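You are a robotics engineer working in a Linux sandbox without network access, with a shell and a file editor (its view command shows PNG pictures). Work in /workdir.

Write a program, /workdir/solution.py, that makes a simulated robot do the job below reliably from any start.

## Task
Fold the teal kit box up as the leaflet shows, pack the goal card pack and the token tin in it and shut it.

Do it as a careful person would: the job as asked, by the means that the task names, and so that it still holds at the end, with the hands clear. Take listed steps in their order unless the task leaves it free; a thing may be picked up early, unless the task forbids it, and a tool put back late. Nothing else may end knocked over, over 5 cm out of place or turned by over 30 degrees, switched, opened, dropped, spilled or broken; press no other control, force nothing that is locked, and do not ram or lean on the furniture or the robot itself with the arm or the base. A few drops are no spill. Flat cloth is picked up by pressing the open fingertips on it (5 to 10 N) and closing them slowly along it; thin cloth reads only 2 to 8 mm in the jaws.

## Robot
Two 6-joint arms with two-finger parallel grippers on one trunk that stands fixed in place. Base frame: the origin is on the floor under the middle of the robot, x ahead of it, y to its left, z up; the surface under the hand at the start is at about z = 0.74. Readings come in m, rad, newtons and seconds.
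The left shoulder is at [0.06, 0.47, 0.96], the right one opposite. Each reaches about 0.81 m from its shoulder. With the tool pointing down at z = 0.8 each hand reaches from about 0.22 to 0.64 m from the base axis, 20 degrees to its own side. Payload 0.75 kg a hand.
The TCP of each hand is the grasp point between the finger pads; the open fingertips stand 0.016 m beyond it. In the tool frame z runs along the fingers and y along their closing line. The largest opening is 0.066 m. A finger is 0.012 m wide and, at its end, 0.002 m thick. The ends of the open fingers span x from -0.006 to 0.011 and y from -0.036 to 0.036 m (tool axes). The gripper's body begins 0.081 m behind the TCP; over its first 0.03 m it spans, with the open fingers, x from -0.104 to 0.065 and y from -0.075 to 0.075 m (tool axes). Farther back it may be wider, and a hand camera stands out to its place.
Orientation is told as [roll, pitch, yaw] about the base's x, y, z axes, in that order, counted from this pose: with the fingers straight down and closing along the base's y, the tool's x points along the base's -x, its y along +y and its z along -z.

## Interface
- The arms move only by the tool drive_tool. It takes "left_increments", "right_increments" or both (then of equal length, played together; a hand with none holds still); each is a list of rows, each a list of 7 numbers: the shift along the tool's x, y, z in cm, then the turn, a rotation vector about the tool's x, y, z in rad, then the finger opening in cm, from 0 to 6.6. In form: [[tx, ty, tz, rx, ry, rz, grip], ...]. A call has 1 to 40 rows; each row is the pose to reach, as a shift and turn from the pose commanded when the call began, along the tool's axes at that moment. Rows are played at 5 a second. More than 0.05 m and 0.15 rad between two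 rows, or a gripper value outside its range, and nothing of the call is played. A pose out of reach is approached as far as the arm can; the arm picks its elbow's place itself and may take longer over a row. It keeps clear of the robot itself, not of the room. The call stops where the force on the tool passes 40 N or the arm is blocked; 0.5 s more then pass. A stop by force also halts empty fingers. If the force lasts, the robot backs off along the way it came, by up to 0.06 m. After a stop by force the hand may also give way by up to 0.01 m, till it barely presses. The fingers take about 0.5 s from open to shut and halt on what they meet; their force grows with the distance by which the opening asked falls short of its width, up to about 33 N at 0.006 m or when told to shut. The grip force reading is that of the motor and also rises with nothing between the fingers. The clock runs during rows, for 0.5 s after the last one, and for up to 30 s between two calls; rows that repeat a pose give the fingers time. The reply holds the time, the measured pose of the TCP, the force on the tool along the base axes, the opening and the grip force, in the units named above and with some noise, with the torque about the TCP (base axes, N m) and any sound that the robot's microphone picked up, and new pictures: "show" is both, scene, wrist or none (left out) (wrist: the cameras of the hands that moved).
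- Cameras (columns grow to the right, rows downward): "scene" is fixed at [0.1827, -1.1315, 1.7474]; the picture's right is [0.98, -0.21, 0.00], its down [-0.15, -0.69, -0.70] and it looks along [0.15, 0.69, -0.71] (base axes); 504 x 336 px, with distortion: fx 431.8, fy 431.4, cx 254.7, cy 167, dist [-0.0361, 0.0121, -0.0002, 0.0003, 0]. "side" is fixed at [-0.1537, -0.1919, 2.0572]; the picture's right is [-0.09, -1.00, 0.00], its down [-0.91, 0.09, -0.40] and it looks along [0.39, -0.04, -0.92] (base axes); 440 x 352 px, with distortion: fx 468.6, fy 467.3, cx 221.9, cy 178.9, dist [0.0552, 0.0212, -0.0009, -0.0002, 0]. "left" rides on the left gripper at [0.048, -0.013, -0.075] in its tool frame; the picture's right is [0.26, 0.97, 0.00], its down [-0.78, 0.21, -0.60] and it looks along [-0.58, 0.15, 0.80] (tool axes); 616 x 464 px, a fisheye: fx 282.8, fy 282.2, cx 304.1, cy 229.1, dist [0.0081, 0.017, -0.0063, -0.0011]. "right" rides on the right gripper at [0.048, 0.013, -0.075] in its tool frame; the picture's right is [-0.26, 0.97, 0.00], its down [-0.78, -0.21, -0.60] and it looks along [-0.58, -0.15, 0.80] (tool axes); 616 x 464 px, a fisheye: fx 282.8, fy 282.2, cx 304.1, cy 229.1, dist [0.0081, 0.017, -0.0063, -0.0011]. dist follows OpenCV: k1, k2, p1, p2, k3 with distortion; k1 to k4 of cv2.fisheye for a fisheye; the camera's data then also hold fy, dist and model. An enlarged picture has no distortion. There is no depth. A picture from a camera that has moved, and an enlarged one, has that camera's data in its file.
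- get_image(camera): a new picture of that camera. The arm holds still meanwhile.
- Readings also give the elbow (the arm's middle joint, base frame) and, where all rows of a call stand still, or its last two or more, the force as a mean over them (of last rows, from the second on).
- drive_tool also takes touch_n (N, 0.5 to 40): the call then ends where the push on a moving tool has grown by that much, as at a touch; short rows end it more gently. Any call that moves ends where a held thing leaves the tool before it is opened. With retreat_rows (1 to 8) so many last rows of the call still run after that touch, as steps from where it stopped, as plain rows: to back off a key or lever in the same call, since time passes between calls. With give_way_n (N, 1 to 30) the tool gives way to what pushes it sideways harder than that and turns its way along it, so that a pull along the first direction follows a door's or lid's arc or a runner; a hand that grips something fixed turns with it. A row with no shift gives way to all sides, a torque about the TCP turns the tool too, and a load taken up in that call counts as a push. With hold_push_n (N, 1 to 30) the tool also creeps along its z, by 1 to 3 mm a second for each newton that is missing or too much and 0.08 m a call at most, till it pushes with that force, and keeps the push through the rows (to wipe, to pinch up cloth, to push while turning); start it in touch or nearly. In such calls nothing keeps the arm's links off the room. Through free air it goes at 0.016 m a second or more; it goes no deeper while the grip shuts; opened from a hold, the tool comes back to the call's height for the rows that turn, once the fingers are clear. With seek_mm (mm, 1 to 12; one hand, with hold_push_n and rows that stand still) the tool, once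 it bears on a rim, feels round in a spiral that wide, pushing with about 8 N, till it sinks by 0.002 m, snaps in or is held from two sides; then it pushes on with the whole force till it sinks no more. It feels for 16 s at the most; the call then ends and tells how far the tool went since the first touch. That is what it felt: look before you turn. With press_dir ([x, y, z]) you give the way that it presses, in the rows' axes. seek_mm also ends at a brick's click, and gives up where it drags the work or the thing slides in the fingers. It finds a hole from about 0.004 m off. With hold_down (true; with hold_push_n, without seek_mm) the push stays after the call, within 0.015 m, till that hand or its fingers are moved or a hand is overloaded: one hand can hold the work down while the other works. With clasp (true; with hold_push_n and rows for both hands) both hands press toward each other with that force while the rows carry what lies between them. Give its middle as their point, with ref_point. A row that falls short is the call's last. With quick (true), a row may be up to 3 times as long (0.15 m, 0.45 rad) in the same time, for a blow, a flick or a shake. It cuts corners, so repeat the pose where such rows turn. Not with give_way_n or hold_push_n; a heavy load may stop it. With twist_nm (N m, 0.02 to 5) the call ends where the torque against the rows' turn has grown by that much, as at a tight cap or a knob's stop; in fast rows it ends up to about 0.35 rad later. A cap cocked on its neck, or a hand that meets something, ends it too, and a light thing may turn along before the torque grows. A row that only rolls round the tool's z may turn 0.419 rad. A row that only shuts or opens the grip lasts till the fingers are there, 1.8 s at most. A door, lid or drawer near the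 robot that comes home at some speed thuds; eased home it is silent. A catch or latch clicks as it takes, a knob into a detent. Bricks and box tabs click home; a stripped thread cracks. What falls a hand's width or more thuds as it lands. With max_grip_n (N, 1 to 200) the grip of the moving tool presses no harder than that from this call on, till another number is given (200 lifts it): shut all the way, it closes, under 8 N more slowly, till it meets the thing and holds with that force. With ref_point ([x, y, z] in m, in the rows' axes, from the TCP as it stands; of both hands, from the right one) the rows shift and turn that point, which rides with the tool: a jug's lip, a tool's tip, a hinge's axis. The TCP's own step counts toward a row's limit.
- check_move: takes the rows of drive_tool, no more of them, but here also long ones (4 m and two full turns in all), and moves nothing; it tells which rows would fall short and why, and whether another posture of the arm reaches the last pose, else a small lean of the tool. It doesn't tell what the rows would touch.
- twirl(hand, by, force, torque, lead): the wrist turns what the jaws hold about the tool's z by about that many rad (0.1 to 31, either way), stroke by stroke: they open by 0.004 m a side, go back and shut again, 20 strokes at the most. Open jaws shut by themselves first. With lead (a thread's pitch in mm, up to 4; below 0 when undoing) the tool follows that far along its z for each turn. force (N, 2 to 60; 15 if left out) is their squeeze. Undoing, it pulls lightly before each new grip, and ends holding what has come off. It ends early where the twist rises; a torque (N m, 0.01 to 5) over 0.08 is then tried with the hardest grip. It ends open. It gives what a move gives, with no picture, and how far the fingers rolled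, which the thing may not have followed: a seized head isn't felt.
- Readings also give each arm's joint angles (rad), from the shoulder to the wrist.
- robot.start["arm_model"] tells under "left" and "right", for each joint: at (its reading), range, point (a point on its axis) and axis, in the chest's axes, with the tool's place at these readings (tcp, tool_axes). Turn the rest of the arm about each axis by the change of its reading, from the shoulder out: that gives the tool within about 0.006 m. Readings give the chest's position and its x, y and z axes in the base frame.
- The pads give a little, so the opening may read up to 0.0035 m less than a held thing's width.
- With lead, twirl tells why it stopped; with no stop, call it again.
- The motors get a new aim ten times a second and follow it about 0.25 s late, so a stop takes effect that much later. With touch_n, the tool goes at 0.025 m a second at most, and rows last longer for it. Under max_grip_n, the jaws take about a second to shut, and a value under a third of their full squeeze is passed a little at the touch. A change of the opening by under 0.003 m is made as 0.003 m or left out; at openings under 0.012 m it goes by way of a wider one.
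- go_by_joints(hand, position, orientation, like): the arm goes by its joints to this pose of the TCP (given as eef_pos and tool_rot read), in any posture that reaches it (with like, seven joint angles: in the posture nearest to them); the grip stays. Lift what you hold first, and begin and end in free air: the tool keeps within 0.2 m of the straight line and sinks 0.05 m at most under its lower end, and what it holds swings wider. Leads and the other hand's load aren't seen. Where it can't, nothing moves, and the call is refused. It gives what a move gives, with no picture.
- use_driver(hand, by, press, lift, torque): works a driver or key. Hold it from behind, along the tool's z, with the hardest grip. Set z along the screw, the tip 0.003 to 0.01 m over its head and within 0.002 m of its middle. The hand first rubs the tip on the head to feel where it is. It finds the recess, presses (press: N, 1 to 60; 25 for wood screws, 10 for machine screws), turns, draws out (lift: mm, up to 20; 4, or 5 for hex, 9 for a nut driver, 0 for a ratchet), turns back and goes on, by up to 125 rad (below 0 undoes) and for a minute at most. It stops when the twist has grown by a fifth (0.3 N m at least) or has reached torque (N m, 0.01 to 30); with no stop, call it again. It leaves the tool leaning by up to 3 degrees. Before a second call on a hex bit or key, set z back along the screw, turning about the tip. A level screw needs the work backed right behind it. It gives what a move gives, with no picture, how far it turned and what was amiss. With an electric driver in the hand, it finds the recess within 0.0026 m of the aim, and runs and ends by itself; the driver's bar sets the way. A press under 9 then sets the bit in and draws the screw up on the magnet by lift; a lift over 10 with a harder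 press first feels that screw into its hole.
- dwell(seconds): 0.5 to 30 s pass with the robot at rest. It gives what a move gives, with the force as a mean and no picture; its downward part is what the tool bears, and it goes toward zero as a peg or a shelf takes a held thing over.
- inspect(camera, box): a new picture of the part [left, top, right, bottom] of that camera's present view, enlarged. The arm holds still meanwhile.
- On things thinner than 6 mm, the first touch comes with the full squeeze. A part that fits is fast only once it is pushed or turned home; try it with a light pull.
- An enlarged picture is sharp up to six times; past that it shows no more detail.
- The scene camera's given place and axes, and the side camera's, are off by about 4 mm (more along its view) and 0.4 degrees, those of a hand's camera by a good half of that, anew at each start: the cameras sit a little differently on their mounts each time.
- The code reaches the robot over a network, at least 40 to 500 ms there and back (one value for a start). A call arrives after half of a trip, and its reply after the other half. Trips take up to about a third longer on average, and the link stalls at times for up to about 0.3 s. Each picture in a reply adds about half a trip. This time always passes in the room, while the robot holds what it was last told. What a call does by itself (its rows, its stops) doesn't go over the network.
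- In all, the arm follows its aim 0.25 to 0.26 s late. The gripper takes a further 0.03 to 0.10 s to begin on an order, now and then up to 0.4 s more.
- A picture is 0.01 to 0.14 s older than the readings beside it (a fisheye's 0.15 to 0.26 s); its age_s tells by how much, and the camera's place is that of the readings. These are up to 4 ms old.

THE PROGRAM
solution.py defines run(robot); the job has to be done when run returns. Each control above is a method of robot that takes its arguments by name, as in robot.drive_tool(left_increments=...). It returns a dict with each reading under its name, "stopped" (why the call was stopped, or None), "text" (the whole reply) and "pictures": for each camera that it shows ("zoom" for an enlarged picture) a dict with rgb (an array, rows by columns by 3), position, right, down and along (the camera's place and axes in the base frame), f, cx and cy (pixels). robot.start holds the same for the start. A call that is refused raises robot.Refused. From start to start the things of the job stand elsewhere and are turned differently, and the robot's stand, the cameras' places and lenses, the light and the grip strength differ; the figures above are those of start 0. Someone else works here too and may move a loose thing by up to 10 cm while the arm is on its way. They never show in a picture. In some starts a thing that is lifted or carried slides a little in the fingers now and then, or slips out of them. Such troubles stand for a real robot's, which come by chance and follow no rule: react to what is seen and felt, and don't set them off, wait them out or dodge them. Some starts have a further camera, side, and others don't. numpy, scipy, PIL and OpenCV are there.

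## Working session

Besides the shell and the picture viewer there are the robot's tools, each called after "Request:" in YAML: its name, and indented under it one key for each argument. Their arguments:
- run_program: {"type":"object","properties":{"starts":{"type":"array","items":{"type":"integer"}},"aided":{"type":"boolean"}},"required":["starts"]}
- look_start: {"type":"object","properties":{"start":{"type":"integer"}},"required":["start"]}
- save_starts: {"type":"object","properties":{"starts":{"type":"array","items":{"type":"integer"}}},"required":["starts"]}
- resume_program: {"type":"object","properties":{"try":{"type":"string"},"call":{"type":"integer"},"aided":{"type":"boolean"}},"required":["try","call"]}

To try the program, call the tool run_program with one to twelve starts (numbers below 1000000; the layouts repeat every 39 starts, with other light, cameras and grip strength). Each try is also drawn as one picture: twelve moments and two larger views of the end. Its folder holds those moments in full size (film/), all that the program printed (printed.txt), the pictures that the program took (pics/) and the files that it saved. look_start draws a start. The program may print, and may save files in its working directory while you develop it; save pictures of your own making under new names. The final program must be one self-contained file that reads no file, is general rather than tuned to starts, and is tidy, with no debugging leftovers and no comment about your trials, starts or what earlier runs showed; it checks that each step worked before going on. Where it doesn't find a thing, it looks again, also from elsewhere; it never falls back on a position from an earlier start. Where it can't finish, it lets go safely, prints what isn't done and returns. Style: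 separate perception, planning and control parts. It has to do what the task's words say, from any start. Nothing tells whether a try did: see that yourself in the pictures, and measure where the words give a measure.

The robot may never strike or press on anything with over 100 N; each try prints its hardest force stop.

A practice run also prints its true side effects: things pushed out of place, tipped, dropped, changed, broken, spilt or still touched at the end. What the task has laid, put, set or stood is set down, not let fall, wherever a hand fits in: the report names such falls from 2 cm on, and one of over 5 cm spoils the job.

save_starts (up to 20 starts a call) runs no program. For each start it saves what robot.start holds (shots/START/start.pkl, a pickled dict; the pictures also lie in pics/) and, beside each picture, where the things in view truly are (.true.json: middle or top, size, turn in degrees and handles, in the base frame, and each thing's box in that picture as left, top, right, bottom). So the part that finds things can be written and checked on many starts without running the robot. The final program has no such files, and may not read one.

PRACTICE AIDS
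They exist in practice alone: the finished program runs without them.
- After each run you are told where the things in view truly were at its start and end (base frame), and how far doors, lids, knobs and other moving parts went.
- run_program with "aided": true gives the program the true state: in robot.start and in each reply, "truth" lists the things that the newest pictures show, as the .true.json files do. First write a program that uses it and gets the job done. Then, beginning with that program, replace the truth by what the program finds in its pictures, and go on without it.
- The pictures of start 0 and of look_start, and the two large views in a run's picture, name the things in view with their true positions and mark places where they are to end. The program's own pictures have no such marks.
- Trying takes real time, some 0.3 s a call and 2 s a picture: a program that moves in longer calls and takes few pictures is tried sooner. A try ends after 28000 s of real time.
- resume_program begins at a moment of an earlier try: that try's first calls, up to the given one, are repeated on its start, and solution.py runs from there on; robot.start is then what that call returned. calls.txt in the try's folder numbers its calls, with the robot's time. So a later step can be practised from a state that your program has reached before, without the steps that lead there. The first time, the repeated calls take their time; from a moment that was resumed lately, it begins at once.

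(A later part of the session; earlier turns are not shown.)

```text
truly, at the end (base frame, m): teal kit box middle [0.309, 0.179, 0.742], turned -12.0 degrees; goal card pack middle [0.486, -0.004, 0.749], turned -120.0 degrees; teal kit box inside top [0.31, 0.18, 0.743], turned -12.0 degrees; token tin middle [0.544, 0.16, 0.749], turned -170.0 degrees; teal kit box lid flap middle [0.361, 0.429, 0.795], turned to 1.4 degrees (shut 90.0, open 0.0); teal kit box lid middle [0.345, 0.352, 0.765], turned to 21.0 degrees (shut 90.0, open 0.0); teal kit box right front ear middle [0.377, 0.068, 0.762], turned to -5.9 degrees (shut 90.0, open 0.0); teal kit box right lid wing middle [0.439, 0.335, 0.766], turned to 0.1 degrees (shut 90.0, open 0.0); teal kit box left lid wing middle [0.252, 0.374, 0.766], turned to 0.1 degrees (shut 90.0, open 0.0); teal kit box right back ear middle [0.417, 0.251, 0.763], turned to -10.1 degrees (shut 90.0, open 0.0); teal kit box back wall middle [0.328, 0.27, 0.742], turned to -0.5 degrees (shut 90.0, open 0.0); teal kit box inner wall middle [0.28, 0.039, 0.742], turned to 1.1 degrees (shut 90.0, open 0.0); teal kit box wall top middle [0.285, 0.063, 0.742], turned to 0.4 degrees (shut 90.0, open 0.0); teal kit box front wall middle [0.29, 0.087, 0.742], turned to 0.3 degrees (shut 90.0, open 0.0); teal kit box right side middle [0.394, 0.161, 0.763], turned to 83.6 degrees (shut 90.0, open 0.0); teal kit box left back ear middle [0.225, 0.291, 0.743], turned to 1.3 degrees (shut 90.0, open 0.0)
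truly, parts that move: teal kit box inner wall turns from 90 (shut) to 0 (open) degrees: -0 at the start, -0 to 1.1 on the way, 1.1 at the end; teal kit box wall top turns from 90 (shut) to 0 (open) degrees: -0 at the start, -0.1 to 0.5 on the way, 0.4 at the end; teal kit box front wall turns from 90 (shut) to 0 (open) degrees: -0 at the start, -1 to 0.5 on the way, 0.3 at the end; teal kit box right front ear turns from 90 (shut) to 0 (open) degrees: -0 at the start, -20.6 to 23.5 on the way, -5.9 at the end; teal kit box left front ear turns from 90 (shut) to 0 (open) degrees: -0 at the start, -0 to 0.2 on the way, 0.2 at the end; teal kit box right side turns from 90 (shut) to 0 (open) degrees: 0 at the start, 0 to 145.4 on the way, 83.6 at the end; teal kit box right lid wing turns from 90 (shut) to 0 (open) degrees: 0 at the start, 0 to 0.1 on the way, 0.1 at the end; teal kit box right back ear turns from 90 (shut) to 0 (open) degrees: 0 at the start, -26 to 1.4 on the way, -10.1 at the end

start 84: the program ran to its end; ended at 1385 s after 470 calls; force stops 0; side effects: none; picture: runs/099_start84/film.png
truly, at the start (base frame, m): teal kit box middle [0.328, -0.173, 0.741], turned 25.0 degrees; goal card pack middle [0.624, -0.11, 0.749], turned -146.0 degrees; teal kit box inside top [0.328, -0.171, 0.743], turned 25.0 degrees; token tin middle [0.584, 0.071, 0.749], turned -53.0 degrees; teal kit box right lid wing middle [0.336, 0.034, 0.741], turned to 0.0 degrees (shut 90.0, open 0.0); teal kit box right back ear middle [0.384, -0.044, 0.741], turned to 0.0 degrees (shut 90.0, open 0.0); teal kit box lid middle [0.251, -0.009, 0.741], turned to -0.0 degrees (shut 90.0, open 0.0); teal kit box back wall middle [0.288, -0.089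, 0.741], turned to -0.0 degrees (shut 90.0, open 0.0); teal kit box lid flap middle [0.215, 0.066, 0.741], turned to 0.0 degrees (shut 90.0, open 0.0); teal kit box right side middle [0.424, -0.128, 0.741], turned to 0.0 degrees (shut 90.0, open 0.0); teal kit box left lid wing middle [0.163, -0.048, 0.741], turned to 0.0 degrees (shut 90.0, open 0.0); teal kit box inner wall middle [0.389, -0.302, 0.741], turned to 0.0 degrees (shut 90.0, open 0.0); teal kit box wall top middle [0.379, -0.28, 0.741], turned to -0.0 degrees (shut 90.0, open 0.0); teal kit box front wall middle [0.368, -0.257, 0.741], turned to -0.0 degrees (shut 90.0, open 0.0); teal kit box left back ear middle [0.193, -0.134, 0.741], turned to 0.0 degrees (shut 90.0, open 0.0); box leaflet middle [0.56, -0.514, 0.873], turned -95.0 degrees
truly, at the end (base frame, m): teal kit box middle [0.354, -0.016, 0.741], turned -1.0 degrees; goal card pack middle [0.388, -0.017, 0.752], turned 177.0 degrees; teal kit box inside top [0.354, -0.014, 0.743], turned -1.0 degrees; token tin middle [0.325, -0.016, 0.752], turned 151.0 degrees; teal kit box wall top middle [0.353, -0.084, 0.785], turned to 81.2 degrees (shut 90.0, open 0.0); teal kit box right front ear middle [0.41, -0.085, 0.763], turned to 89.5 degrees (shut 90.0, open 0.0); teal kit box front wall middle [0.353, -0.087, 0.763], turned to 89.4 degrees (shut 90.0, open 0.0); teal kit box inner wall middle [0.353, -0.08, 0.764], turned to 97.7 degrees (shut 90.0, open 0.0); teal kit box lid flap middle [0.353, -0.076, 0.761], turned to 84.1 degrees (shut 90.0, open 0.0); teal kit box back wall middle [0.355, 0.057, 0.763], turned to 87.3 degrees (shut 90.0, open 0.0); teal kit box right back ear middle [0.415, 0.052, 0.763], turned to 89.6 degrees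 (shut 90.0, open 0.0); teal kit box lid middle [0.354, -0.009, 0.781], turned to 95.4 degrees (shut 90.0, open 0.0); teal kit box left front ear middle [0.297, -0.083, 0.763], turned to 89.6 degrees (shut 90.0, open 0.0); teal kit box right lid wing middle [0.433, -0.011, 0.765], turned to 91.5 degrees (shut 90.0, open 0.0); teal kit box right side middle [0.438, -0.017, 0.763], turned to 89.7 degrees (shut 90.0, open 0.0); teal kit box left back ear middle [0.296, 0.054, 0.763], turned to 89.4 degrees (shut 90.0, open 0.0)
truly, parts that move: teal kit box right lid wing turns from 90 (shut) to 0 (open) degrees: 0 at the start, 0 to 172 on the way, 91.5 at the end; teal kit box right back ear turns from 90 (shut) to 0 (open) degrees: 0 at the start, -27.3 to 159 on the way, 89.6 at the end; teal kit box lid turns from 90 (shut) to 0 (open) degrees: -0 at the start, -0 to 95.4 on the way, 95.4 at the end; teal kit box back wall turns from 90 (shut) to 0 (open) degrees: -0 at the start, -1.7 to 90.7 on the way, 87.3 at the end; teal kit box lid flap turns from 90 (shut) to 0 (open) degrees: 0 at the start, 0 to 130.7 on the way, 84.1 at the end; teal kit box right side turns from 90 (shut) to 0 (open) degrees: 0 at the start, 0 to 145.8 on the way, 89.7 at the end; teal kit box left lid wing turns from 90 (shut) to 0 (open) degrees: 0 at the start, 0 to 172 on the way, 93.5 at the end; teal kit box inner wall turns from 90 (shut) to 0 (open) degrees: 0 at the start, 0 to 124.8 on the way, 97.7 at the end

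start 87: the program ran to its end; ended at 466 s after 154 calls; force stops 0; side effects: none; picture: runs/099_start87/film.png
truly, at the start (base frame, m): teal kit box middle [0.279, 0.116, 0.741], turned 17.0 degrees; goal card pack middle [0.518, 0.02, 0.749], turned -123.0 degrees; teal kit box inside top [0.278, 0.118, 0.743], turned 17.0 degrees; token tin middle [0.437, 0.2, 0.749], turned -169.0 degrees; teal kit box inner wall middle [0.319, -0.02, 0.741], turned to -0.0 degrees (shut 90.0, open 0.0); teal kit box wall top middle [0.312, 0.003, 0.741], turned to -0.0 degrees (shut 90.0, open 0.0); teal kit box front wall middle [0.305, 0.027, 0.741], turned to -0.0 degrees (shut 90.0, open 0.0); teal kit box right front ear middle [0.407, 0.055, 0.741], turned to -0.0 degrees (shut 90.0, open 0.0); teal kit box left front ear middle [0.205, -0.005, 0.741], turned to -0.0 degrees (shut 90.0, open 0.0); teal kit box right side middle [0.38, 0.146, 0.741], turned to 0.0 degrees (shut 90.0, open 0.0); teal kit box left side middle [0.177, 0.086, 0.741], turned to 0.0 degrees (shut 90.0, open 0.0); teal kit box right lid wing middle [0.318, 0.32, 0.741], turned to 0.0 degrees (shut 90.0, open 0.0); teal kit box back wall middle [0.252, 0.206, 0.741], turned to -0.0 degrees (shut 90.0, open 0.0); teal kit box right back ear middle [0.353, 0.235, 0.741], turned to 0.0 degrees (shut 90.0, open 0.0); teal kit box left back ear middle [0.151, 0.175, 0.741], turned to 0.0 degrees (shut 90.0, open 0.0); teal kit box lid middle [0.227, 0.29, 0.741], turned to -0.0 degrees (shut 90.0, open 0.0)
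truly, at the end (base frame, m): teal kit box middle [0.323, 0.177, 0.742], turned -6.0 degrees; goal card pack middle [0.485, 0.0, 0.749], turned -120.0 degrees; teal kit box inside top [0.323, 0.178, 0.743], turned -6.0 degrees; token tin middle [0.543, 0.159, 0.749], turned -169.0 degrees; teal kit box lid flap middle [0.349, 0.43, 0.796], turned to 1.3 degrees (shut 90.0, open 0.0); teal kit box lid middle [0.341, 0.353, 0.766], turned to 21.6 degrees (shut 90.0, open 0.0); teal kit box right front ear middle [0.401, 0.073, 0.763], turned to -6.0 degrees (shut 90.0, open 0.0); teal kit box right lid wing middle [0.436, 0.345, 0.767], turned to 0.1 degrees (shut 90.0, open 0.0); teal kit box right back ear middle [0.422, 0.259, 0.763], turned to -11.0 degrees (shut 90.0, open 0.0); teal kit box inner wall middle [0.308, 0.035, 0.742], turned to 1.0 degrees (shut 90.0, open 0.0); teal kit box left lid wing middle [0.246, 0.365, 0.767], turned to 0.0 degrees (shut 90.0, open 0.0); teal kit box wall top middle [0.311, 0.059, 0.742], turned to 0.2 degrees (shut 90.0, open 0.0); teal kit box back wall middle [0.332, 0.27, 0.742], turned to -0.4 degrees (shut 90.0, open 0.0); teal kit box front wall middle [0.313, 0.084, 0.742], turned to 0.0 degrees (shut 90.0, open 0.0); teal kit box right side middle [0.408, 0.168, 0.763], turned to 86.2 degrees (shut 90.0, open 0.0); teal kit box left back ear middle [0.227, 0.28, 0.743], turned to 1.3 degrees (shut 90.0, open 0.0)
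truly, parts that move: teal kit box inner wall turns from 90 (shut) to 0 (open) degrees: -0 at the start, -0 to 1.5 on the way, 1 at the end; teal kit box wall top turns from 90 (shut) to 0 (open) degrees: -0 at the start, -0.2 to 0.6 on the way, 0.2 at the end; teal kit box front wall turns from 90 (shut) to 0 (open) degrees: -0 at the start, -2.7 to -0 on the way, 0 at the end; teal kit box right front ear turns from 90 (shut) to 0 (open) degrees: -0 at the start, -22 to 23.2 on the way, -6 at the end; teal kit box left front ear turns from 90 (shut) to 0 (open) degrees: -0 at the start, -0 to 0.1 on the way, 0.1 at the end; teal kit box right side turns from 90 (shut) to 0 (open) degrees: 0 at the start, 0 to 145.6 on the way, 86.2 at the end; teal kit box left side turns from 90 (shut) to 0 (open) degrees: 0 at the start, 0 to 0.5 on the way, 0.5 at the end; teal kit box right lid wing turns from 90 (shut) to 0 (open) degrees: 0 at the start, 0 to 0.1 on the way, 0.1 at the end

start 81: the program ran to its end; ended at 1571 s after 507 calls; force stops 1, the hardest at 40 N; side effects: none; picture: runs/099_start81/film.png
truly, at the start (base frame, m): teal kit box middle [0.329, 0.003, 0.741], turned -13.0 degrees; goal card pack middle [0.513, -0.021, 0.749], turned -144.0 degrees; teal kit box inside top [0.329, 0.005, 0.743], turned -13.0 degrees; token tin middle [0.527, 0.134, 0.749], turned -116.0 degrees; teal kit box lid middle [0.37, 0.18, 0.741], turned to 0.0 degrees (shut 90.0, open 0.0); teal kit box right front ear middle [0.41, -0.114, 0.741], turned to -0.0 degrees (shut 90.0, open 0.0); teal kit box inner wall middle [0.297, -0.136, 0.741], turned to 0.0 degrees (shut 90.0, open 0.0); teal kit box lid flap middle [0.389, 0.261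, 0.741], turned to 0.0 degrees (shut 90.0, open 0.0); teal kit box wall top middle [0.302, -0.112, 0.741], turned to -0.0 degrees (shut 90.0, open 0.0); teal kit box front wall middle [0.308, -0.088, 0.741], turned to -0.0 degrees (shut 90.0, open 0.0); teal kit box left lid wing middle [0.277, 0.204, 0.741], turned to 0.0 degrees (shut 90.0, open 0.0); teal kit box right lid wing middle [0.464, 0.161, 0.741], turned to 0.0 degrees (shut 90.0, open 0.0); teal kit box back wall middle [0.35, 0.094, 0.741], turned to -0.0 degrees (shut 90.0, open 0.0); teal kit box left back ear middle [0.247, 0.117, 0.741], turned to 0.0 degrees (shut 90.0, open 0.0); teal kit box right back ear middle [0.452, 0.069, 0.741], turned to 0.0 degrees (shut 90.0, open 0.0); teal kit box right side middle [0.432, -0.021, 0.741], turned to 0.0 degrees (shut 90.0, open 0.0)
truly, at the end (base frame, m): teal kit box middle [0.308, 0.038, 0.741], turned -2.0 degrees; goal card pack middle [0.332, 0.037, 0.752], turned 178.0 degrees; teal kit box inside top [0.308, 0.04, 0.743], turned -2.0 degrees; token tin middle [0.267, 0.039, 0.752], turned 122.0 degrees; teal kit box wall top middle [0.306, -0.03, 0.785], turned to 80.7 degrees (shut 90.0, open 0.0); teal kit box right front ear middle [0.363, -0.032, 0.763], turned to 89.5 degrees (shut 90.0, open 0.0); teal kit box front wall middle [0.306, -0.033, 0.763], turned to 89.4 degrees (shut 90.0, open 0.0); teal kit box inner wall middle [0.306, -0.026, 0.764], turned to 98.2 degrees (shut 90.0, open 0.0); teal kit box lid flap middle [0.306, -0.022, 0.762], turned to 84.5 degrees (shut 90.0, open 0.0); teal kit box back wall middle [0.311, 0.111, 0.763], turned to 87.2 degrees (shut 90.0, open 0.0); teal kit box right back ear middle [0.371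, 0.105, 0.763], turned to 89.4 degrees (shut 90.0, open 0.0); teal kit box lid middle [0.309, 0.045, 0.782], turned to 95.1 degrees (shut 90.0, open 0.0); teal kit box left front ear middle [0.249, -0.028, 0.763], turned to 89.5 degrees (shut 90.0, open 0.0); teal kit box right lid wing middle [0.388, 0.04, 0.765], turned to 89.7 degrees (shut 90.0, open 0.0); teal kit box right side middle [0.393, 0.035, 0.763], turned to 89.6 degrees (shut 90.0, open 0.0); teal kit box left back ear middle [0.251, 0.109, 0.763], turned to 89.4 degrees (shut 90.0, open 0.0)
truly, parts that move: teal kit box lid turns from 90 (shut) to 0 (open) degrees: 0 at the start, 0 to 95.1 on the way, 95.1 at the end; teal kit box right front ear turns from 90 (shut) to 0 (open) degrees: -0 at the start, -21.4 to 147 on the way, 89.5 at the end; teal kit box inner wall turns from 90 (shut) to 0 (open) degrees: 0 at the start, 0 to 126 on the way, 98.2 at the end; teal kit box lid flap turns from 90 (shut) to 0 (open) degrees: 0 at the start, 0 to 129.1 on the way, 84.5 at the end; teal kit box wall top turns from 90 (shut) to 0 (open) degrees: -0 at the start, -0.2 to 81.3 on the way, 80.7 at the end; teal kit box front wall turns from 90 (shut) to 0 (open) degrees: -0 at the start, -2.8 to 90.7 on the way, 89.4 at the end; teal kit box left lid wing turns from 90 (shut) to 0 (open) degrees: 0 at the start, 0 to 172 on the way, 93.2 at the end; teal kit box right lid wing turns from 90 (shut) to 0 (open) degrees: 0 at the start, 0 to 170.2 on the way, 89.7 at the end

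start 85: the program ran to its end; ended at 1281 s after 474 calls; force stops 0; side effects: none; picture: runs/099_start85/film.png
truly, at the start (base frame, m): teal kit box middle [0.387, -0.099, 0.741], turned 33.0 degrees; goal card pack middle [0.629, -0.067, 0.749], turned -169.0 degrees; teal kit box inside top [0.387, -0.098, 0.743], turned 33.0 degrees; token tin middle [0.546, 0.045, 0.749], turned 108.0 degrees; teal kit box inner wall middle [0.466, -0.219, 0.741], turned to 0.0 degrees (shut 90.0, open 0.0); box leaflet middle [0.582, -0.512, 0.873], turned -89.0 degrees; teal kit box wall top middle [0.452, -0.198, 0.741], turned to -0.0 degrees (shut 90.0, open 0.0); teal kit box left front ear middle [0.352, -0.237, 0.741], turned to -0.0 degrees (shut 90.0, open 0.0); teal kit box front wall middle [0.439, -0.177, 0.741], turned to -0.0 degrees (shut 90.0, open 0.0); teal kit box right front ear middle [0.528, -0.121, 0.741], turned to -0.0 degrees (shut 90.0, open 0.0); teal kit box left side middle [0.299, -0.157, 0.741], turned to 0.0 degrees (shut 90.0, open 0.0); teal kit box right side middle [0.476, -0.041, 0.741], turned to 0.0 degrees (shut 90.0, open 0.0); teal kit box left back ear middle [0.249, -0.08, 0.741], turned to 0.0 degrees (shut 90.0, open 0.0); teal kit box back wall middle [0.336, -0.021, 0.741], turned to -0.0 degrees (shut 90.0, open 0.0); teal kit box right back ear middle [0.425, 0.036, 0.741], turned to 0.0 degrees (shut 90.0, open 0.0)
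truly, at the end (base frame, m): teal kit box middle [0.304, 0.04, 0.741], turned -1.0 degrees; teal kit box inside top [0.304, 0.042, 0.743], turned -1.0 degrees; token tin middle [0.264, 0.041, 0.752], turned -44.0 degrees; teal kit box wall top middle [0.303, -0.028, 0.785], turned to 87.5 degrees (shut 90.0, open 0.0); teal kit box right front ear middle [0.36, -0.029, 0.763], turned to 89.5 degrees (shut 90.0, open 0.0); teal kit box front wall middle [0.303, -0.031, 0.763], turned to 89.3 degrees (shut 90.0, open 0.0); teal kit box inner wall middle [0.303, -0.024, 0.764], turned to 91.6 degrees (shut 90.0, open 0.0); teal kit box lid flap middle [0.303, -0.02, 0.761], turned to 84.0 degrees (shut 90.0, open 0.0); teal kit box back wall middle [0.306, 0.113, 0.763], turned to 87.3 degrees (shut 90.0, open 0.0); teal kit box right back ear middle [0.365, 0.108, 0.763], turned to 89.3 degrees (shut 90.0, open 0.0); teal kit box lid middle [0.305, 0.047, 0.781], turned to 95.6 degrees (shut 90.0, open 0.0); teal kit box left front ear middle [0.246, -0.027, 0.763], turned to 89.5 degrees (shut 90.0, open 0.0); teal kit box right side middle [0.389, 0.039, 0.763], turned to 89.7 degrees (shut 90.0, open 0.0); teal kit box right lid wing middle [0.384, 0.044, 0.765], turned to 91.1 degrees (shut 90.0, open 0.0); teal kit box left back ear middle [0.246, 0.11, 0.763], turned to 89.5 degrees (shut 90.0, open 0.0); teal kit box left lid wing middle [0.225, 0.047, 0.765], turned to 89.8 degrees (shut 90.0, open 0.0)
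truly, parts that move: teal kit box inner wall turns from 90 (shut) to 0 (open) degrees: 0 at the start, 0 to 124.8 on the way, 91.6 at the end; teal kit box wall top turns from 90 (shut) to 0 (open) degrees: -0 at the start, -0.2 to 88.8 on the way, 87.5 at the end; teal kit box left front ear turns from 90 (shut) to 0 (open) degrees: -0 at the start, -16.6 to 151.9 on the way, 89.5 at the end; teal kit box front wall turns from 90 (shut) to 0 (open) degrees: -0 at the start, -2.5 to 91.1 on the way, 89.3 at the end; teal kit box right front ear turns from 90 (shut) to 0 (open) degrees: -0 at the start, -22.8 to 153.8 on the way, 89.5 at the end; teal kit box left side turns from 90 (shut) to 0 (open) degrees: 0 at the start, 0 to 144.3 on the way, 89.7 at the end; teal kit box right side turns from 90 (shut) to 0 (open) degrees: 0 at the start, 0 to 146 on the way, 89.7 at the end; teal kit box left back ear turns from 90 (shut) to 0 (open) degrees: 0 at the start, -22.6 to 162.1 on the way, 89.5 at the end
```

```bash
cd /workdir; for n in 48 87; do cat runs/099_start$n/out.txt | cut -c1-220; done; tail -22 runs/099_start85/out.txt | cut -c1-200
```

```text
33 room 590 326 372 -150 box 274 116 16 (279 116 17 z0 t0) (512 20 57) (434 198 0)
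0 crease the lid
  token tin left grip p50 (434 198 270)>(540 160 270) m-9
  72 see (274 116 16) moved (0 0 0) true(279 116 17 z0 t0) s94
   now (540 158 0) own (267 -34 0) true (544 160 -170) z0
  goal card pack left grip p27 (514 19 237)>(500 0 240) m-13
  103 see (274 116 16) moved (0 0 0) true(279 116 17 z0 t0) s95
   now (505 0 60) own (189 -176 0) true (510 1 -120) z0
  slide to (328 90 -9)
  125 see (332 81 -5) moved (4 -9 4) true(336 81 -4 z1 t0) s96
  act m1 more 0
  155 see (331 82 -5) moved (0 1 0) true(336 82 -5 z1 t0) lid=29/29 s97
1 crease the far side
  slide to (306 150 -30)
  178 see (310 150 -30) moved (4 0 0) true(315 150 -30 z1 t0) s96
  act m19 more 0
  215 see (307 154 -31) moved (-4 4 0) true(311 154 -30 z1 t0) Fs=54/53 s96
2 raise the far side
  act m22 more 0
  253 see (306 154 -31) moved (0 0 0) true(311 154 -31 z1 t0) Fs=81/81 Ffe=10/-5 Fbe=-9/-10 s95
3 crease the near side
  goal card pack left grip p27 (505 0 240)>(480 0 240) m-14
  282 see (307 154 -31) moved (0 0 0) true(311 154 -31 z1 t0) Ffe=9/-5 s95
   now (481 -5 60) own (232 -46 0) true (486 -4 -120) z0
  slide to (306 178 -12)
  308 see (305 179 -12) moved (-1 1 0) true(309 179 -12 z1 t0) Ffe=10/-5 s95
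EXC Trouble('there is no room to crease the near side') [('work', 255), ('g', 59), ('fold', 211), ('prepare', 203), ('make_room', 193)]
t 308 wall 355 cpu 40 calls 103
36 room 590 330 372 -148 box 275 117 17 (279 116 17 z0 t0) (512 23 57) (435 200 0)
0 crease the lid
  token tin left grip p50 (435 200 270)>(540 160 270) m-9
  76 see (275 118 17) moved (0 1 0) true(279 116 17 z0 t0) s93
   now (541 159 0) own (267 -36 0) true (543 159 -169) z0
  goal card pack left grip p14 (512 22 57)>(500 40 60) m-14
  117 see (275 118 17) moved (0 0 0) true(279 116 17 z0 t0) s93
   now (500 38 61) own (193 -140 0) true (506 37 -119) z0
  slide to (320 94 -12)
  141 see (324 87 -7) moved (4 -7 5) true(328 85 -7 z1 t0) s96
  act m2 more 0
  171 see (324 87 -7) moved (0 0 0) true(328 85 -7 z1 t0) lid=29/28 s96
1 crease the far side
  slide to (320 164 -30)
  196 see (323 162 -30) moved (3 -2 0) true(326 161 -29 z1 t0) s96
  act m23 more 0
  hover 79>85 d124
  236 see (322 165 -29) moved (-1 3 0) true(326 163 -29 z1 t0) Fs=58/58 s96
2 raise the far side
  act m20 more 0
  hover 77>84 d119
  278 see (321 166 -30) moved (-1 1 0) true(324 164 -29 z1 t0) Fs=79/79 Ffe=9/-7 Fbe=0/-11 s94
  act m19 more 3
  hover 73>84 d115
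Trying again: the box may have moved
  299 see (320 166 -30) moved (0 0 0) true(324 164 -29 z1 t0) Fs=79/79 Ffe=9/-7 Fbe=-1/-11 s94
  act m19 more 3
  hover 72>83 d109
  339 see (320 167 -30) moved (0 1 0) true(324 165 -30 z1 t0) Fs=75/75 Ffe=12/-7 Fbe=-11/-11 s95
  act m18 more 12
  hover 73>83 d119
Trying again: the box may have moved
  360 see (320 166 -30) moved (0 0 0) true(324 165 -30 z1 t0) Fs=75/75 Ffe=12/-7 s95
  act m19 more 12
  hover 72>84 d120
  401 see (320 167 -30) moved (0 0 0) true(324 165 -30 z1 t0) Fs=85/85 Ffe=10/-6 s94
3 crease the near side
  goal card pack left grip p14 (500 39 60)>(480 0 60) m-14
  438 see (320 167 -30) moved (0 0 0) true(324 165 -30 z1 t0) Ffe=10/-6 s94
   now (480 2 60) own (221 -63 0) true (485 0 -120) z0
  slide to (320 178 -6)
  466 see (319 178 -6) moved (-1 0 0) true(323 177 -6 z1 t0) Ffe=12/-6 s94
EXC Trouble('there is no room to crease the near side') [('work', 255), ('g', 59), ('fold', 211), ('prepare', 203), ('make_room', 193)]
t 466 wall 498 cpu 46 calls 154
15 pack the box
  slide to (306 38 0)
  hover 72>83 d24
Trying again: the box may have moved
  1104 see (339 -99 0) moved (0 0 0) true(336 -99 0 z0 t0) lid=30/32 s84
  slide to (306 38 0)
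  hover 77>83 d10
  1129 see (307 38 0) moved (1 0 0) true(305 38 0 z0 t0) s84
  goal card pack right press p37 (632 -65 12)>(520 -140 0) m-1
  1156 see (307 38 0) moved (0 0 0) true(305 38 0 z0 t0) s85
   now (515 -143 -3) own (208 -181 0) true (511 -144 178) z0
  goal card pack right grip p0 (515 -143 177)>(334 38 180) m19
  1188 see (309 38 0) moved (1 1 0) true(306 38 0 z0 t0) s79
   now (337 36 1) own (28 -2 0) true (334 36 -179) z3
  token tin left grip p27 (550 45 240)>(271 38 90) m8
  1228 see (309 38 0) moved (0 0 0) true(306 38 0 z0 t0) s77
   now (269 40 0) own (-40 2 0) true (266 39 -43) z3
16 shut the lid
  act m19 more 0
  1280 see (305 41 -1) moved (-3 3 -1) true(304 40 -1 z0 t0) bw=87/87 lid=94/95 s80
DONE
t 1280 wall 1337 cpu 82 calls 474
```

```bash
cd /workdir && cat src/32_steps.py src/30_mover.py
```

```text
# ======================================================================================
# Planning: the hands' moves for each fold
# ======================================================================================

PRESS = 21.0
SHUT = 0.0
HEEL, TOE = (9, 0, 16), (-3, 0, 16)     # the fingertips' edges that touch first when the tool is pitched
ROLLED = 57                             # the most that a hand can roll with a fingertip on the table


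def springy(angle):
    """The part of a first fold that springs back."""
    return min(angle, 22.5 + 0.325 * (angle - 22.5))


def direction(degrees, s=1):
    """A direction in the v-z plane, counted from the v axis (s = 1) or from its opposite (s = -1)."""
    return vec(0, s * cos(degrees), sin(degrees))


class Crease(namedtuple("Crease", "pivot flat raised radius offset stiffness rest lowest")):
    """A panel that a fingertip pushes round its crease, from the direction flat toward raised.

    The fingertip stays at a radius from the crease and an offset behind the panel.
    """

    def axes(self, angle):
        flat, raised = vec(*self.flat), vec(*self.raised)
        return np.array([cos(angle) * flat + sin(angle) * raised, cos(angle) * raised - sin(angle) * flat,
                         np.cross(flat, raised)])

    def at(self, angle):
        point = self.pivot + vec(self.radius, -self.offset, 0) @ self.axes(angle)
        return np.maximum(point, (-np.inf, -np.inf, self.lowest))

    def angle_at(self, point):
        along, above, _ = self.axes(0) @ (point - self.pivot)
        return wrap((np.arctan2(above, along) + np.arctan2(self.offset, self.radius)) / DEG - 90) + 90

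    def force(self, angle):
        return vec(0, self.stiffness * np.clip(angle - self.rest, 0, springy(angle)) / self.radius, 0)


def press_on(spot, force=PRESS):
    return [Way(spot + 28 * UP, step=14), Way(spot + 8 * UP, step=10), Way(spot, step=3), Way(force=-force * UP)]


def lift_off(spot, height=90):
    return [Way(force=FREE), Way(spot + 25 * UP, step=10), Way(spot + height * UP)]


def capped(vector, limit):
    return vector * min(1, limit / (length(vector) + 1e-9))


def swing(hands, hand, crease, angles, limit=6, posture=lambda angle: Way()):
    """Push a panel through the angles or till it jams, adding the force that turns out to be missing.

    Returns the last angle, and the last force in the crease's axes.
    """
    extra, patience = np.zeros(3), ATTEMPTS
    while len(angles):
        angle, axes = angles[0], crease.axes(angles[0])
        own = np.clip(axes @ extra, (-limit, -limit, -2), (0, limit, 2))    # none of it goes toward the panel's edge
        force = (crease.force(angle) + own) @ axes
        hands.move(**{hand: [posture(angle)._replace(at=crease.at(angle), force=force, step=3.5)],
                      OTHER[hand]: [hands.bracing(OTHER[hand], force)]})
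        if hands.tip(OTHER[hand])[2] > hands.aim(OTHER[hand])[2] + 8 or hands.load(OTHER[hand]) < 7:
            raise Trouble("the box isn't held down")
        if hands.load(hand) > 9 + 3 * limit:
            break
        extra, reached = own @ axes + 0.7 * hands.missing(hand), crease.angle_at(hands.tip(hand))
        if patience and reached + 12 < angle < 135:
            patience -= 1
        else:
            angles = [later for later in angles[1:] if later > reached + 3]
    return angle, axes @ force


def overfold(hands, hand, crease, first, peak, back, limit=6, posture=lambda angle: Way(), lift=0):
    """Bend a crease so far that it stays where it should, and let it spring back.

    The finger lifts on its way back, so that it can't unbend a panel whose edge it has passed.
    """
    first = min(max(first, crease.rest - 15), peak - 30)
    angles = [*np.linspace(first, peak - 21, int((peak - 21 - first) / 17) + 2), peak - 14, peak - 7, peak, peak]
    peak, force = swing(hands, hand, crease, angles, limit, posture)
    ways = [posture(angle)._replace(at=crease.at(angle) + rise * UP, force=share * force @ crease.axes(angle), step=5)
            for angle, share, rise in zip(np.linspace(peak, back, 4)[1:], (0.5, 0.2, 0), (lift / 2, lift, lift))]
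    hands.move(**{hand: ways, OTHER[hand]: [hands.bracing(OTHER[hand], way.force) for way in ways]})


def strain(hands, steps, limit, tries=1):
    """Take both hands through pairs of waypoints, adding the forces that turn out to be missing."""
    extra = {hand: np.zeros(3) for hand in HANDS}
    for ways in steps:
        guided = [hand for hand, way in ways.items() if way.at is not None]
        for _ in range(tries):
            hands.move(**{hand: [way._replace(force=way.force + extra[hand])] for hand, way in ways.items()})
            for hand in guided:
                extra[hand] = capped(extra[hand] + 0.65 * hands.missing(hand), limit)
            if all(length(hands.tip(hand) - hands.aim(hand)) < 5 for hand in guided):
                break


def on_lid(u, radius, angle):
    return vec(u, LID_V, 2) + radius * direction(angle)


def crease_lid(hands, peak):
    """Lift the lid by its flap, beyond the table's end, while the back wall is held down."""
    u, spot = 30, vec(-55, 98, 2)

    def arc(first, last, count, step):
        return [Way(on_lid(u, 147, angle) - 5 * UP, step=step) for angle in np.linspace(first, last, count)]

    hands.approach(left=Way((u, 305, 110), attitude(0, 0, -55), (3, 33, 16), OPEN),
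                   right=Way(spot + (0, -30, 80), attitude(90, 42), HEEL, SHUT))
    hands.move(left=[Way((u, 305, 40)), Way((u, 300, -14), step=8), Way((u, 262, -14), step=8)],
               right=press_on(spot, 14))
    hands.go(LEFT, *arc(0, peak, 13, 10), Way(), *arc(peak, 25, 7, 14), Way((u, 305, 70), step=12))
    hands.move(left=[Way((u, 305, 150))], right=lift_off(spot))


OVER_LID = Way((0, 140, 110), attitude(-90, 5), TIP, SHUT)
FRONT_RIDGE, RIDGE_PRESS = vec(0, -62, 45), 15.0
OVER_RIDGE = Way(FRONT_RIDGE + (0, -10, 70), attitude(-90, -40), TOE, OPEN)


def reach_under(hands, panel, ways):
    """Get the right hand's lower finger under a panel. Pressing the creased lid down tips the blank up for that."""
    if hands.work[panel] < 28:
        hands.go(LEFT, Way(on_lid(0, 40, 50), step=15), *[Way(on_lid(0, 40, a), step=5) for a in (35, 20, 7)],
                 Way(force=-2 * UP))
    hands.go(RIGHT, *ways)
    if hands.work[panel] < 28:
        hands.go(LEFT, Way(force=FREE), *[Way(on_lid(0, 40, a), step=5) for a in (25, 45)], Way((0, 140, 75), step=15))


def fold_side(hands, s, peak):
    def posture(angle):
        """The upper finger comes down once the side has passed it, which leaves room for the other hand."""
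        grip = np.interp(angle, (75, 110), (OPEN, 46))
        return Way(point=(3, -grip / 2 - 2, 4), grip=grip)

    name, v, spot = SIDE_NAME[s] + " side", -58, vec(-29 * s, 24, 2)
    hands.approach(left=OVER_LID, right=Way((143 * s, v - 36, 110), attitude(27 * s, 0, ROLLED), (3, -35, 4), OPEN))
    reach_under(hands, name, [Way((143 * s, v - 36, 30), step=15), Way((142 * s, v - 34, 11), step=8),
                              Way((122 * s, v, 8), step=8)])
    hands.go(LEFT, Way(spot + 65 * UP, attitude(-90, 20), HEEL, 52), *press_on(spot))
    crease = Crease((FLOOR_U * s, v, MID), (s, 0, 0), UP, 29, 9.35, 3.4, hands.work[name], 8)
    overfold(hands, RIGHT, crease, 30, peak, 80, 6, posture, 24)
    hands.move(left=lift_off(spot), right=[Way((120 * s, v, 62), step=6), Way((125 * s, v, 110))])


def fold_ear(hands, s, f, peak):
    """Push the front (f = -1) or back (f = 1) ear of a side round, while the other hand holds the opposite wall."""
    hand, name = (LEFT if f > 0 else RIGHT), f"{SIDE_NAME[s]} {END_NAME[f]} ear"
    side, spot, press = min(hands.work[SIDE_NAME[s] + " side"], 88), vec(0, -92 * f, 2), PRESS
    holder = Way(spot + 90 * UP, attitude(90 * f, 20), HEEL, OPEN)
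    rise = max(90 - side, 18)       # keeps the ear's tip out of the slots in the floor
    if hands.work.rolled():
        holder, spot, press, rise = OVER_RIDGE, FRONT_RIDGE, RIDGE_PRESS, 4
    inward = vec(-s * cos(rise), 0, sin(rise))
    pivot = vec(FLOOR_U * s, EAR_V * f, MID) + 17 * vec(s * cos(side), 0, sin(side))
    crease = Crease(pivot, (0, f, 0), inward, 35, 8, 1.1, hands.work[name], 10)

    def posture(angle):
        lean = vec(s * np.interp(angle, (25, 90, 150), (23, 0, -20)), f * np.interp(angle, (0, 70), (10, 20)))
        return Way(axes=leaning(-55 * f * (s > 0), length(lean), np.arctan2(lean[1], lean[0]) / DEG))

    first = max(crease.rest - 25, 0)
    entry = crease._replace(offset=22).at(first)
    hands.approach(**{hand: Way(entry + 90 * UP, posture(first).axes, (3, 0, 14), SHUT), OTHER[hand]: holder})
    hands.move(**{hand: [Way(entry + 40 * UP), Way(entry, step=10)], OTHER[hand]: press_on(spot, press)})
    overfold(hands, hand, crease, first + 20, peak, 70, 3, posture)
    clear = crease._replace(offset=16).at(65)
    hands.move(**{hand: [Way(clear, step=6), Way(clear + 90 * UP, step=15)], OTHER[hand]: lift_off(spot)})


def on_inner_wall(wall, top, inner, radius):
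    """A point in the inner wall at given hinge angles, and the direction in which folding moves it."""
    point = vec(0, -FLOOR_V, MID) + WALL * direction(wall, -1) + WALL_TOP * direction(wall + top, -1)
    return point + radius * direction(wall + top + inner, -1), direction(wall + top + inner + 90, -1)


def crease_inner_wall(hands):
    """Pinch the inner wall and turn it up, so that it will lean inward once the front wall stands."""
    pinch = vec(0, -141, 28)

    def turned(wall, top, inner, share=1.0):
        return Way(on_inner_wall(wall, top, inner, 19.6)[0], attitude(0, 0, 90 - wall - top - inner), TIP,
                   force=-2.8 * share * UP, step=4, turn=0.1)

    hands.approach(left=OVER_LID, right=Way((0, -205, 80), attitude(0, 0, ROLLED), (3, -33, 16), OPEN))
    reach_under(hands, "front wall", [Way((0, -200, 38), step=12), Way(pinch, step=10)])
    hands.move(left=[Way((0, 170, 130))],
               right=[*[Way(pinch, point=(3, -w / 2, 16), grip=w) for w in (55, 44, 33, 22, 12)],
                      Way(pinch, point=(3, -1, 16), grip=SHUT, rows=4)])
    hands.go(RIGHT, turned(8, 16, 28), turned(3, 20, 50), turned(2, 22, 75), turned(2, 22, 95), Way(rows=2),
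             turned(2, 12, 75, 0.5), turned(2, 4, 52, 0), Way(grip=30, rows=3))
    hands.go(RIGHT, Way(hands.aim(RIGHT) + (0, -25, 40), step=10), Way(hands.aim(RIGHT) + (0, -40, 80)))


def rolled(u, top, inner):
    """The right hand with one fingertip on the inner wall and the other behind the upright front wall."""
    height, radius = 27, 30
    point, push = on_inner_wall(90, top, inner, radius)
    force = 3.6 * max(inner - 54, 0) / radius * push
    raising = point[2] * force[1] - (point[1] + FLOOR_V) * force[2]
    force += (0, max(140 - raising, 0) / height, 0)
    upper, lower = point - MID * push + (u, 0, 0), vec(u, -FLOOR_V - MID, height)
    span = upper - lower
    return Way((upper + lower) / 2, attitude(0, 0, min(np.arctan2(span[2], span[1]) / DEG, ROLLED)), TIP,
               length(span), force, 4, 0.1)


ROLL_DOWN = (-58, 43, 24, 34, 4), (-58, 37, 14, 31, 7), (-59, 31, 8, 28, 10), (-60, 27, 4, 24, 11)


def roll_front(hands, u):
    """Raise the front wall and roll the inner wall down over the ears; the right hand ends up pinching both.

    Meanwhile the wall has to lean out a little: leaning in, it would keep the sides from coming upright.
    """
    def toward(v, z):
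        """The ears give way only bit by bit, so the hand is never sent far below where it is."""
        return u, v, max(z, hands.tip(RIGHT)[2] - 15)

    spot, lean = vec(-6, 34, 2), 4
    hands.approach(left=OVER_LID, right=Way((u, -175, 90), attitude(0, 0, ROLLED), (3, -33, 16), OPEN))
    reach_under(hands, "front wall", [Way((u, -175, 60)), Way((u, -98, 18), step=10)])
    hands.go(LEFT, Way(spot + 80 * UP, attitude(-90, 31), HEEL, SHUT), *press_on(spot))
    crease = Crease((u, -FLOOR_V, MID), (0, -1, 0), UP, 28, 2, 3.4, hands.work["front wall"], 5)
    swing(hands, RIGHT, crease, (45, 60, 73, 82), 4)
    push = vec(0, 4.5, 0)
    hands.move(left=[hands.bracing(LEFT, push)], right=[Way((u, -69, 35), force=push, step=3), Way(rows=2)])
    hands.work = hands.work.shifted((0, np.clip(hands.tip(RIGHT)[1] + FLOOR_V, -4, 8) - lean, 0))
    hands.go(RIGHT, *[Way((u, -FLOOR_V, 36), point=(3, -grip / 2, 16), grip=grip, force=0.7 * push)
                      for grip in (59, 52, 46)])
    ways = [rolled(u, 0, 60), rolled(u, 3, 75)]
    strain(hands, ({RIGHT: way, LEFT: hands.bracing(LEFT, way.force)} for way in ways), 2)
    for v, z, roll, grip, weight in ROLL_DOWN:
        if hands.width(RIGHT) > hands.pose[RIGHT].grip + 4:
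            raise Trouble("the inner wall is wedged between the fingers")
        force = vec(0, 1.5 - 0.5 * weight, -weight)
        hands.move(left=[hands.bracing(LEFT, force)],
                   right=[Way(toward(v, z), attitude(0, 0, roll), TIP, grip, force, 2, 0.05)])
    for _ in range(2 * ATTEMPTS):
        hands.go(RIGHT, Way(grip=SHUT, rows=6))
        width = hands.width(RIGHT)
        if width < 11:
            break
        hands.go(RIGHT, Way(toward(width / 2 - FLOOR_V, 20), force=(0, -1, -10), grip=width + 6, rows=4))
    if hands.tip(RIGHT)[2] > 36:
        raise Trouble("the inner wall doesn't pass the ears")
    pinch = vec(u, lean - 68.5, np.clip(hands.tip(RIGHT)[2], 5, 25))
    hands.move(left=[Way(force=FREE), Way(spot + (0, 8, 20), step=10), Way(spot + (-20, 30, 65))],
               right=[Way(pinch + (0, 2, 0), force=FREE), Way(pinch, attitude(0, 0, 3)), Way(pinch, attitude())])
    if hands.width(RIGHT) > 14:
        raise Trouble("the inner wall doesn't go down")


def lock_front(hands):
    """Roll the front wall over and press on its ridge till the tabs click home."""
    def press(hand, spot, force):
        hands.go(hand, Way(spot + 30 * UP), Way(spot + 8 * UP, step=8), Way(spot, step=2), Way(force=-force * UP))

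    u, posture, clicks = 50, leaning(-90, 18, 170), hands.clicks
    pinched = not hands.work.rolled()
    if pinched:
        roll_front(hands, u)
        hands.go(LEFT, Way((-62, 55, 80), posture, TIP))
    else:
        hands.approach(left=Way((-62, -50, 110), posture, TIP, SHUT), right=Way((u, -68, 110), attitude(), TIP, SHUT))
    v = hands.tip(RIGHT)[1] + 0.5
    press(LEFT, vec(-62, v, 47), 18)
    for force in (18, 25, 28) * pinched:
        hands.go(LEFT, Way(force=-force * UP))
        hands.go(RIGHT, Way(grip=12, rows=5))
        if hands.clicks > clicks:
            break
        hands.go(RIGHT, Way(grip=SHUT, rows=4))
    if pinched:
        hands.go(RIGHT, Way(grip=30, rows=3), Way((u, v, 85), step=12))
    if hands.clicks < clicks + 2:
        hands.go(RIGHT, Way(grip=SHUT, rows=2))
        press(RIGHT, vec(u, v, 46), 18)
        hands.move(**{hand: [Way(force=-27 * UP), Way(rows=3)] for hand in HANDS})
        hands.go(RIGHT, *lift_off(vec(u, v, 46), 40))
    hands.move(left=[Way(force=FREE)], right=[Way((u + 15, v - 45, 115))])
    hands.go(LEFT, Way((-64, v, 72), step=10), Way((-70, 70, 130)))


ABOVE_LID = Way((0, 155, 105), attitude(0, 0, 32), TIP, SHUT)


def hold_lid(hands, u=0):
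    """Press the lid flat; the box tips up, and the hand passes between its back ears."""
    hands.go(RIGHT, Way(on_lid(u, 61, 40), step=12), *[Way(on_lid(u, 61, a), step=6) for a in (28, 14, 0)],
             Way(force=-PRESS * UP))


def free_lid(hands):
    hands.go(RIGHT, Way(force=FREE), *[Way(on_lid(0, 61, a), step=7) for a in (14, 28, 45)],
             ABOVE_LID._replace(step=12))


def fold_wing(hands, s, peak):
    def posture(angle):
        """The upper finger comes down once the wing has passed it, which leaves room for the other hand."""
        grip = np.interp(angle, (60, 100), (56, 40))
        return Way(point=(3, grip / 2 + 2, 4), grip=grip)

    name, v = SIDE_NAME[s] + " wing", 220
    hands.approach(left=Way((126 * s, v + 50, 140), attitude(-22 * s, 0, -ROLLED), (3, 30, 4), 56), right=ABOVE_LID)
    hands.go(LEFT, Way((128 * s, v + 50, 55), step=15), Way((124 * s, v + 30, 35), step=10),
             Way((110 * s, v, 11), step=8))
    hold_lid(hands, 9 * (s < 0))
    crease = Crease((WING_U * s, v, MID), (s, 0, 0), UP, 26, 9.35, 3.2, hands.work[name], 11)
    overfold(hands, LEFT, crease, 35, peak, 95, 6, posture, 18)
    hands.move(left=[Way((100 * s, v, 60), step=6), Way((100 * s, v + 30, 130))], right=[hands.bracing(RIGHT)])
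    free_lid(hands)


def fold_flap(hands, peak):
    u = 46
    hands.approach(left=Way((u, 320, 130), attitude(0, 0, -ROLLED), (3, 34, 15), OPEN), right=ABOVE_LID)
    hands.go(LEFT, Way((u, 330, 45), step=15), Way((u, 274, 10), step=8))
    hold_lid(hands)
    overfold(hands, LEFT, Crease((u, FLAP_V, MID), (0, 1, 0), UP, 26, 2.35, 3.2, hands.work["flap"], 2), 35, peak, 60)
    hands.move(left=[Way((u, 285, 45), step=6), Way((u, 300, 130))], right=[hands.bracing(RIGHT)])
    free_lid(hands)


def behind_lid(wall, lid, radius, offset=2.5):
    """A point behind the lid at given hinge angles, and the direction in which shutting moves it."""
    push = direction(wall + lid + 90)
    return vec(0, FLOOR_V, MID) + WALL * direction(wall) + radius * direction(wall + lid) - offset * push, push


def raise_back_wall(hands):
    """Slide the fingertips down behind the lid and push the back wall upright."""
    spot = vec(0, -18, 2)
    hands.approach(left=Way((0, 310, 130), attitude(-90, 49), TOE, SHUT),
                   right=Way(spot + 110 * UP, attitude(-90, -24), TOE, OPEN))
    hands.move(left=[Way((0, 290, 35), step=15), Way((0, 215, 20), step=8)], right=press_on(spot))
    hands.go(LEFT, *[Way(behind_lid(wall, lid, 100)[0], step=8) for wall, lid in ((0, 24), (3, 37), (5, 50), (7, 58))],
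             Way(behind_lid(7, 58, 60)[0], step=8), Way(behind_lid(7, 58, 30)[0], force=(0, -2, 0), step=6),
             Way((0, 116, 10), force=(0, -3, 0), step=4))

    def pushed(angle, radius=33, share=1.0):
        push = direction(angle + 90)
        force = share * (3.4 * springy(angle) / radius * push - (0, 1.5 * (angle < 40), 0))
        return Way(vec(0, FLOOR_V, MID) + radius * direction(angle) - (6 - angle / 18) * push, force=force, step=4)

    ways = [pushed(22, 38), pushed(34, 35), pushed(50), pushed(70), pushed(90), pushed(93)]
    strain(hands, ({LEFT: way, RIGHT: hands.bracing(RIGHT, way.force)} for way in ways), 5)
    hands.move(left=[pushed(80, share=0.6), pushed(60, share=0.2), pushed(40, share=0), Way((0, 150, 35))],
               right=[hands.bracing(RIGHT)])
    hands.move(left=[Way((0, 230, 90)), Way((0, 250, 200))], right=lift_off(spot, 110))


def spanning(lid, force):
    """The left hand with its lower finger behind the upright back wall and its upper one on the lid."""
    points = np.array([behind_lid(90, lid, radius, 2.35)[0] for radius in np.linspace(40, 66, 261)])
    back = FLOOR_V + MID - points[:, 1]
    down = np.sqrt(np.maximum((OPEN + 1) ** 2 - back ** 2, 0))
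    i = np.abs(points[:, 2] - down - (24 + 0.4 * (90 - lid))).argmin()
    return Way(points[i], attitude(0, 0, -np.arctan2(down[i], back[i]) / DEG), force=vec(*force), step=3, turn=0.06)


def shut_lid(hands):
    """Bring the lid over, bend the flap in behind the front wall and press the lid home."""
    def pushed(wall, lid, roll):
        point, push = behind_lid(wall, lid, 58, 2.35)
        return Way(point, attitude(0, 0, -roll), force=3.4 * max(lid - 33, 0) / 58 * push, step=5)

    edge = vec(0, -45, 46)
    if hands.work.shut():
        hands.approach(right=OVER_RIDGE._replace(at=edge + 80 * UP, axes=attitude(-90, -25)))
        hands.go(RIGHT, Way(edge + 45 * UP), Way(edge, step=4), Way(force=-16 * UP), Way(rows=3), *lift_off(edge))
        return
    hands.approach(left=Way((0, 240, 200), attitude(0, 0, -48), (3, -34, 16), OPEN), right=OVER_RIDGE)
    hands.move(left=[Way((0, 200, 120)), Way((0, 160, 100))], right=press_on(FRONT_RIDGE, RIDGE_PRESS))
    hands.go(LEFT, pushed(35, 28, 48), pushed(48, 33, 48), pushed(60, 38, 46), pushed(75, 44, 42), pushed(85, 50, 38),
             pushed(90, 56, 35), spanning(62, (0, -1.5, -1.6)))
    hands.move(left=[Way(force=-1.6 * UP)], right=[Way(force=FREE)])
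    hands.go(RIGHT, Way((0, -68, 54), step=5), Way((0, -84, 57), step=6), Way((0, -95, 70), attitude(-90, -25), step=8))
    tucks = [(62, -76, 68, 0, 1.6), (62, -69, 63, 1.5, 1.6), (62, -62, 59, 2.8, 1.6), (62, -57, 56, 3.2, 1.6),
             (62, -57, 56, 3.2, 1.6), (67, -56, 51, 3.5, 3), (72, -56, 50, 3.5, 7), (77, -57, 50, 4, 9),
             (81, -61, 50, 3, 10)]
    strain(hands, [{LEFT: spanning(lid, (0, -push, -weight)),
                    RIGHT: Way((0, v, z), force=vec(0, push, 0.2 * weight * (lid > 62)), step=3)}
                   for lid, v, z, push, weight in tucks], 4)
    hands.move(left=[spanning(86, (0, 0, -10))], right=[Way((0, -75, 53), force=FREE, step=4)])
    hands.go(RIGHT, Way((0, -75, 85), step=8), Way(edge + 39 * UP, step=8), Way(edge, step=4), Way(force=-6 * UP))
    start = hands.aim(LEFT)
    hands.go(LEFT, Way(force=FREE), Way(start + (0, 10, 25), step=4), Way(start + (0, 90, 120)))
    hands.go(RIGHT, Way(force=FREE), Way(edge + 14 * UP, step=2), Way(edge + 54 * UP, step=8), Way((0, -120, 130)))
# ======================================================================================
# Planning: waypoints
# ======================================================================================

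TIP = vec(3, 0, 16)
FREE = (0, 0, 0)

Pose = namedtuple("Pose", "tcp axes grip force point")
Pose.__doc__ = "A hand's pose in the base frame, its opening, and the force that a point of it exerts."

Way = namedtuple("Way", "at axes point grip force step turn rows", defaults=(None,) * 5 + (20, 0.11, 1))
Way.__doc__ = """A waypoint in the box frame: the tool's point goes to a place with given axes, opening and force.
What is left out stays as it is; step (mm) and turn (rad) limit one row."""


class Mover:
    """Turns waypoints into rows of poses."""

    def __init__(self):
        self.work, self.clicks = Box(), 0
        self.pose = {hand: Pose(np.zeros(3), TOOL_DOWN, OPEN, np.zeros(3), TIP) for hand in HANDS}

    def goal(self, pose, way):
        point = pose.point if way.point is None else vec(*way.point)
        axes = pose.axes if way.axes is None else self.work.axes @ way.axes
        at = pose.tcp + pose.axes @ point if way.at is None else self.work.to_base(way.at)
        force = pose.force if way.force is None else self.work.axes @ vec(*way.force)
        return Pose(at - axes @ point, axes, pose.grip if way.grip is None else way.grip, force, point)

    def legs(self, hand, ways):
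        """Start, goal and number of rows for each waypoint."""
        pose, legs = self.pose[hand], []
        for way in ways:
            goal = self.goal(pose, way)
            shift = goal.tcp - pose.tcp + (goal.axes - pose.axes) @ goal.point
            size = max(way.rows, length(shift) / way.step, length((goal.force - pose.force) * (1, 1, 0.5)) / 3.5,
                       length(rotation_vector(pose.axes.T @ goal.axes)) / way.turn)
            legs.append((pose, goal, int(np.ceil(size - 1e-6))))
            pose = goal
        return legs

    @staticmethod
    def between(start, goal, share):
        axes = start.axes @ rotation(rotation_vector(start.axes.T @ goal.axes) * share)
        at = (1 - share) * (start.tcp + start.axes @ goal.point) + share * (goal.tcp + goal.axes @ goal.point)
        force = (1 - share) * start.force + share * goal.force
        return goal._replace(tcp=at - axes @ goal.point, axes=axes, force=force)

    def move(self, **ways):
        """Move one hand or both; lists of equal length keep in step. Options of drive_tool may come along."""
        options = {key: ways.pop(key) for key in list(ways) if key not in HANDS}
        legs = {hand: self.legs(hand, ways[hand]) for hand in ways}
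        counts = {hand: [leg[2] for leg in legs[hand]] for hand in ways}
        if len(ways) == 2 and len(legs[LEFT]) == len(legs[RIGHT]):
            counts = dict.fromkeys(HANDS, np.maximum(*counts.values()))
        self.play({hand: [self.between(start, goal, (i + 1) / count)
                          for (start, goal, _), count in zip(legs[hand], counts[hand]) for i in range(count)]
                   for hand in ways}, **options)

    def go(self, hand, *ways, **options):
        self.move(**{hand: ways}, **options)

    def bracing(self, hand, force=FREE):
        """The waypoint for a hand that holds the box down while the other one pushes with a force.

        It eases off where it feels more than it is meant to bear.
        """
        weight = -self.pose[hand].force[2]
        weight = np.clip(weight - 0.7 * (self.load(hand) - 25), min(weight, 15), weight)
        return Way(force=(-0.6 * force[0], -0.6 * force[1], -weight))

    def aim(self, hand):
        """Where the hand's working point is meant to be, in the box frame."""
        pose = self.pose[hand]
        return self.work.to_own(pose.tcp + pose.axes @ pose.point)
```

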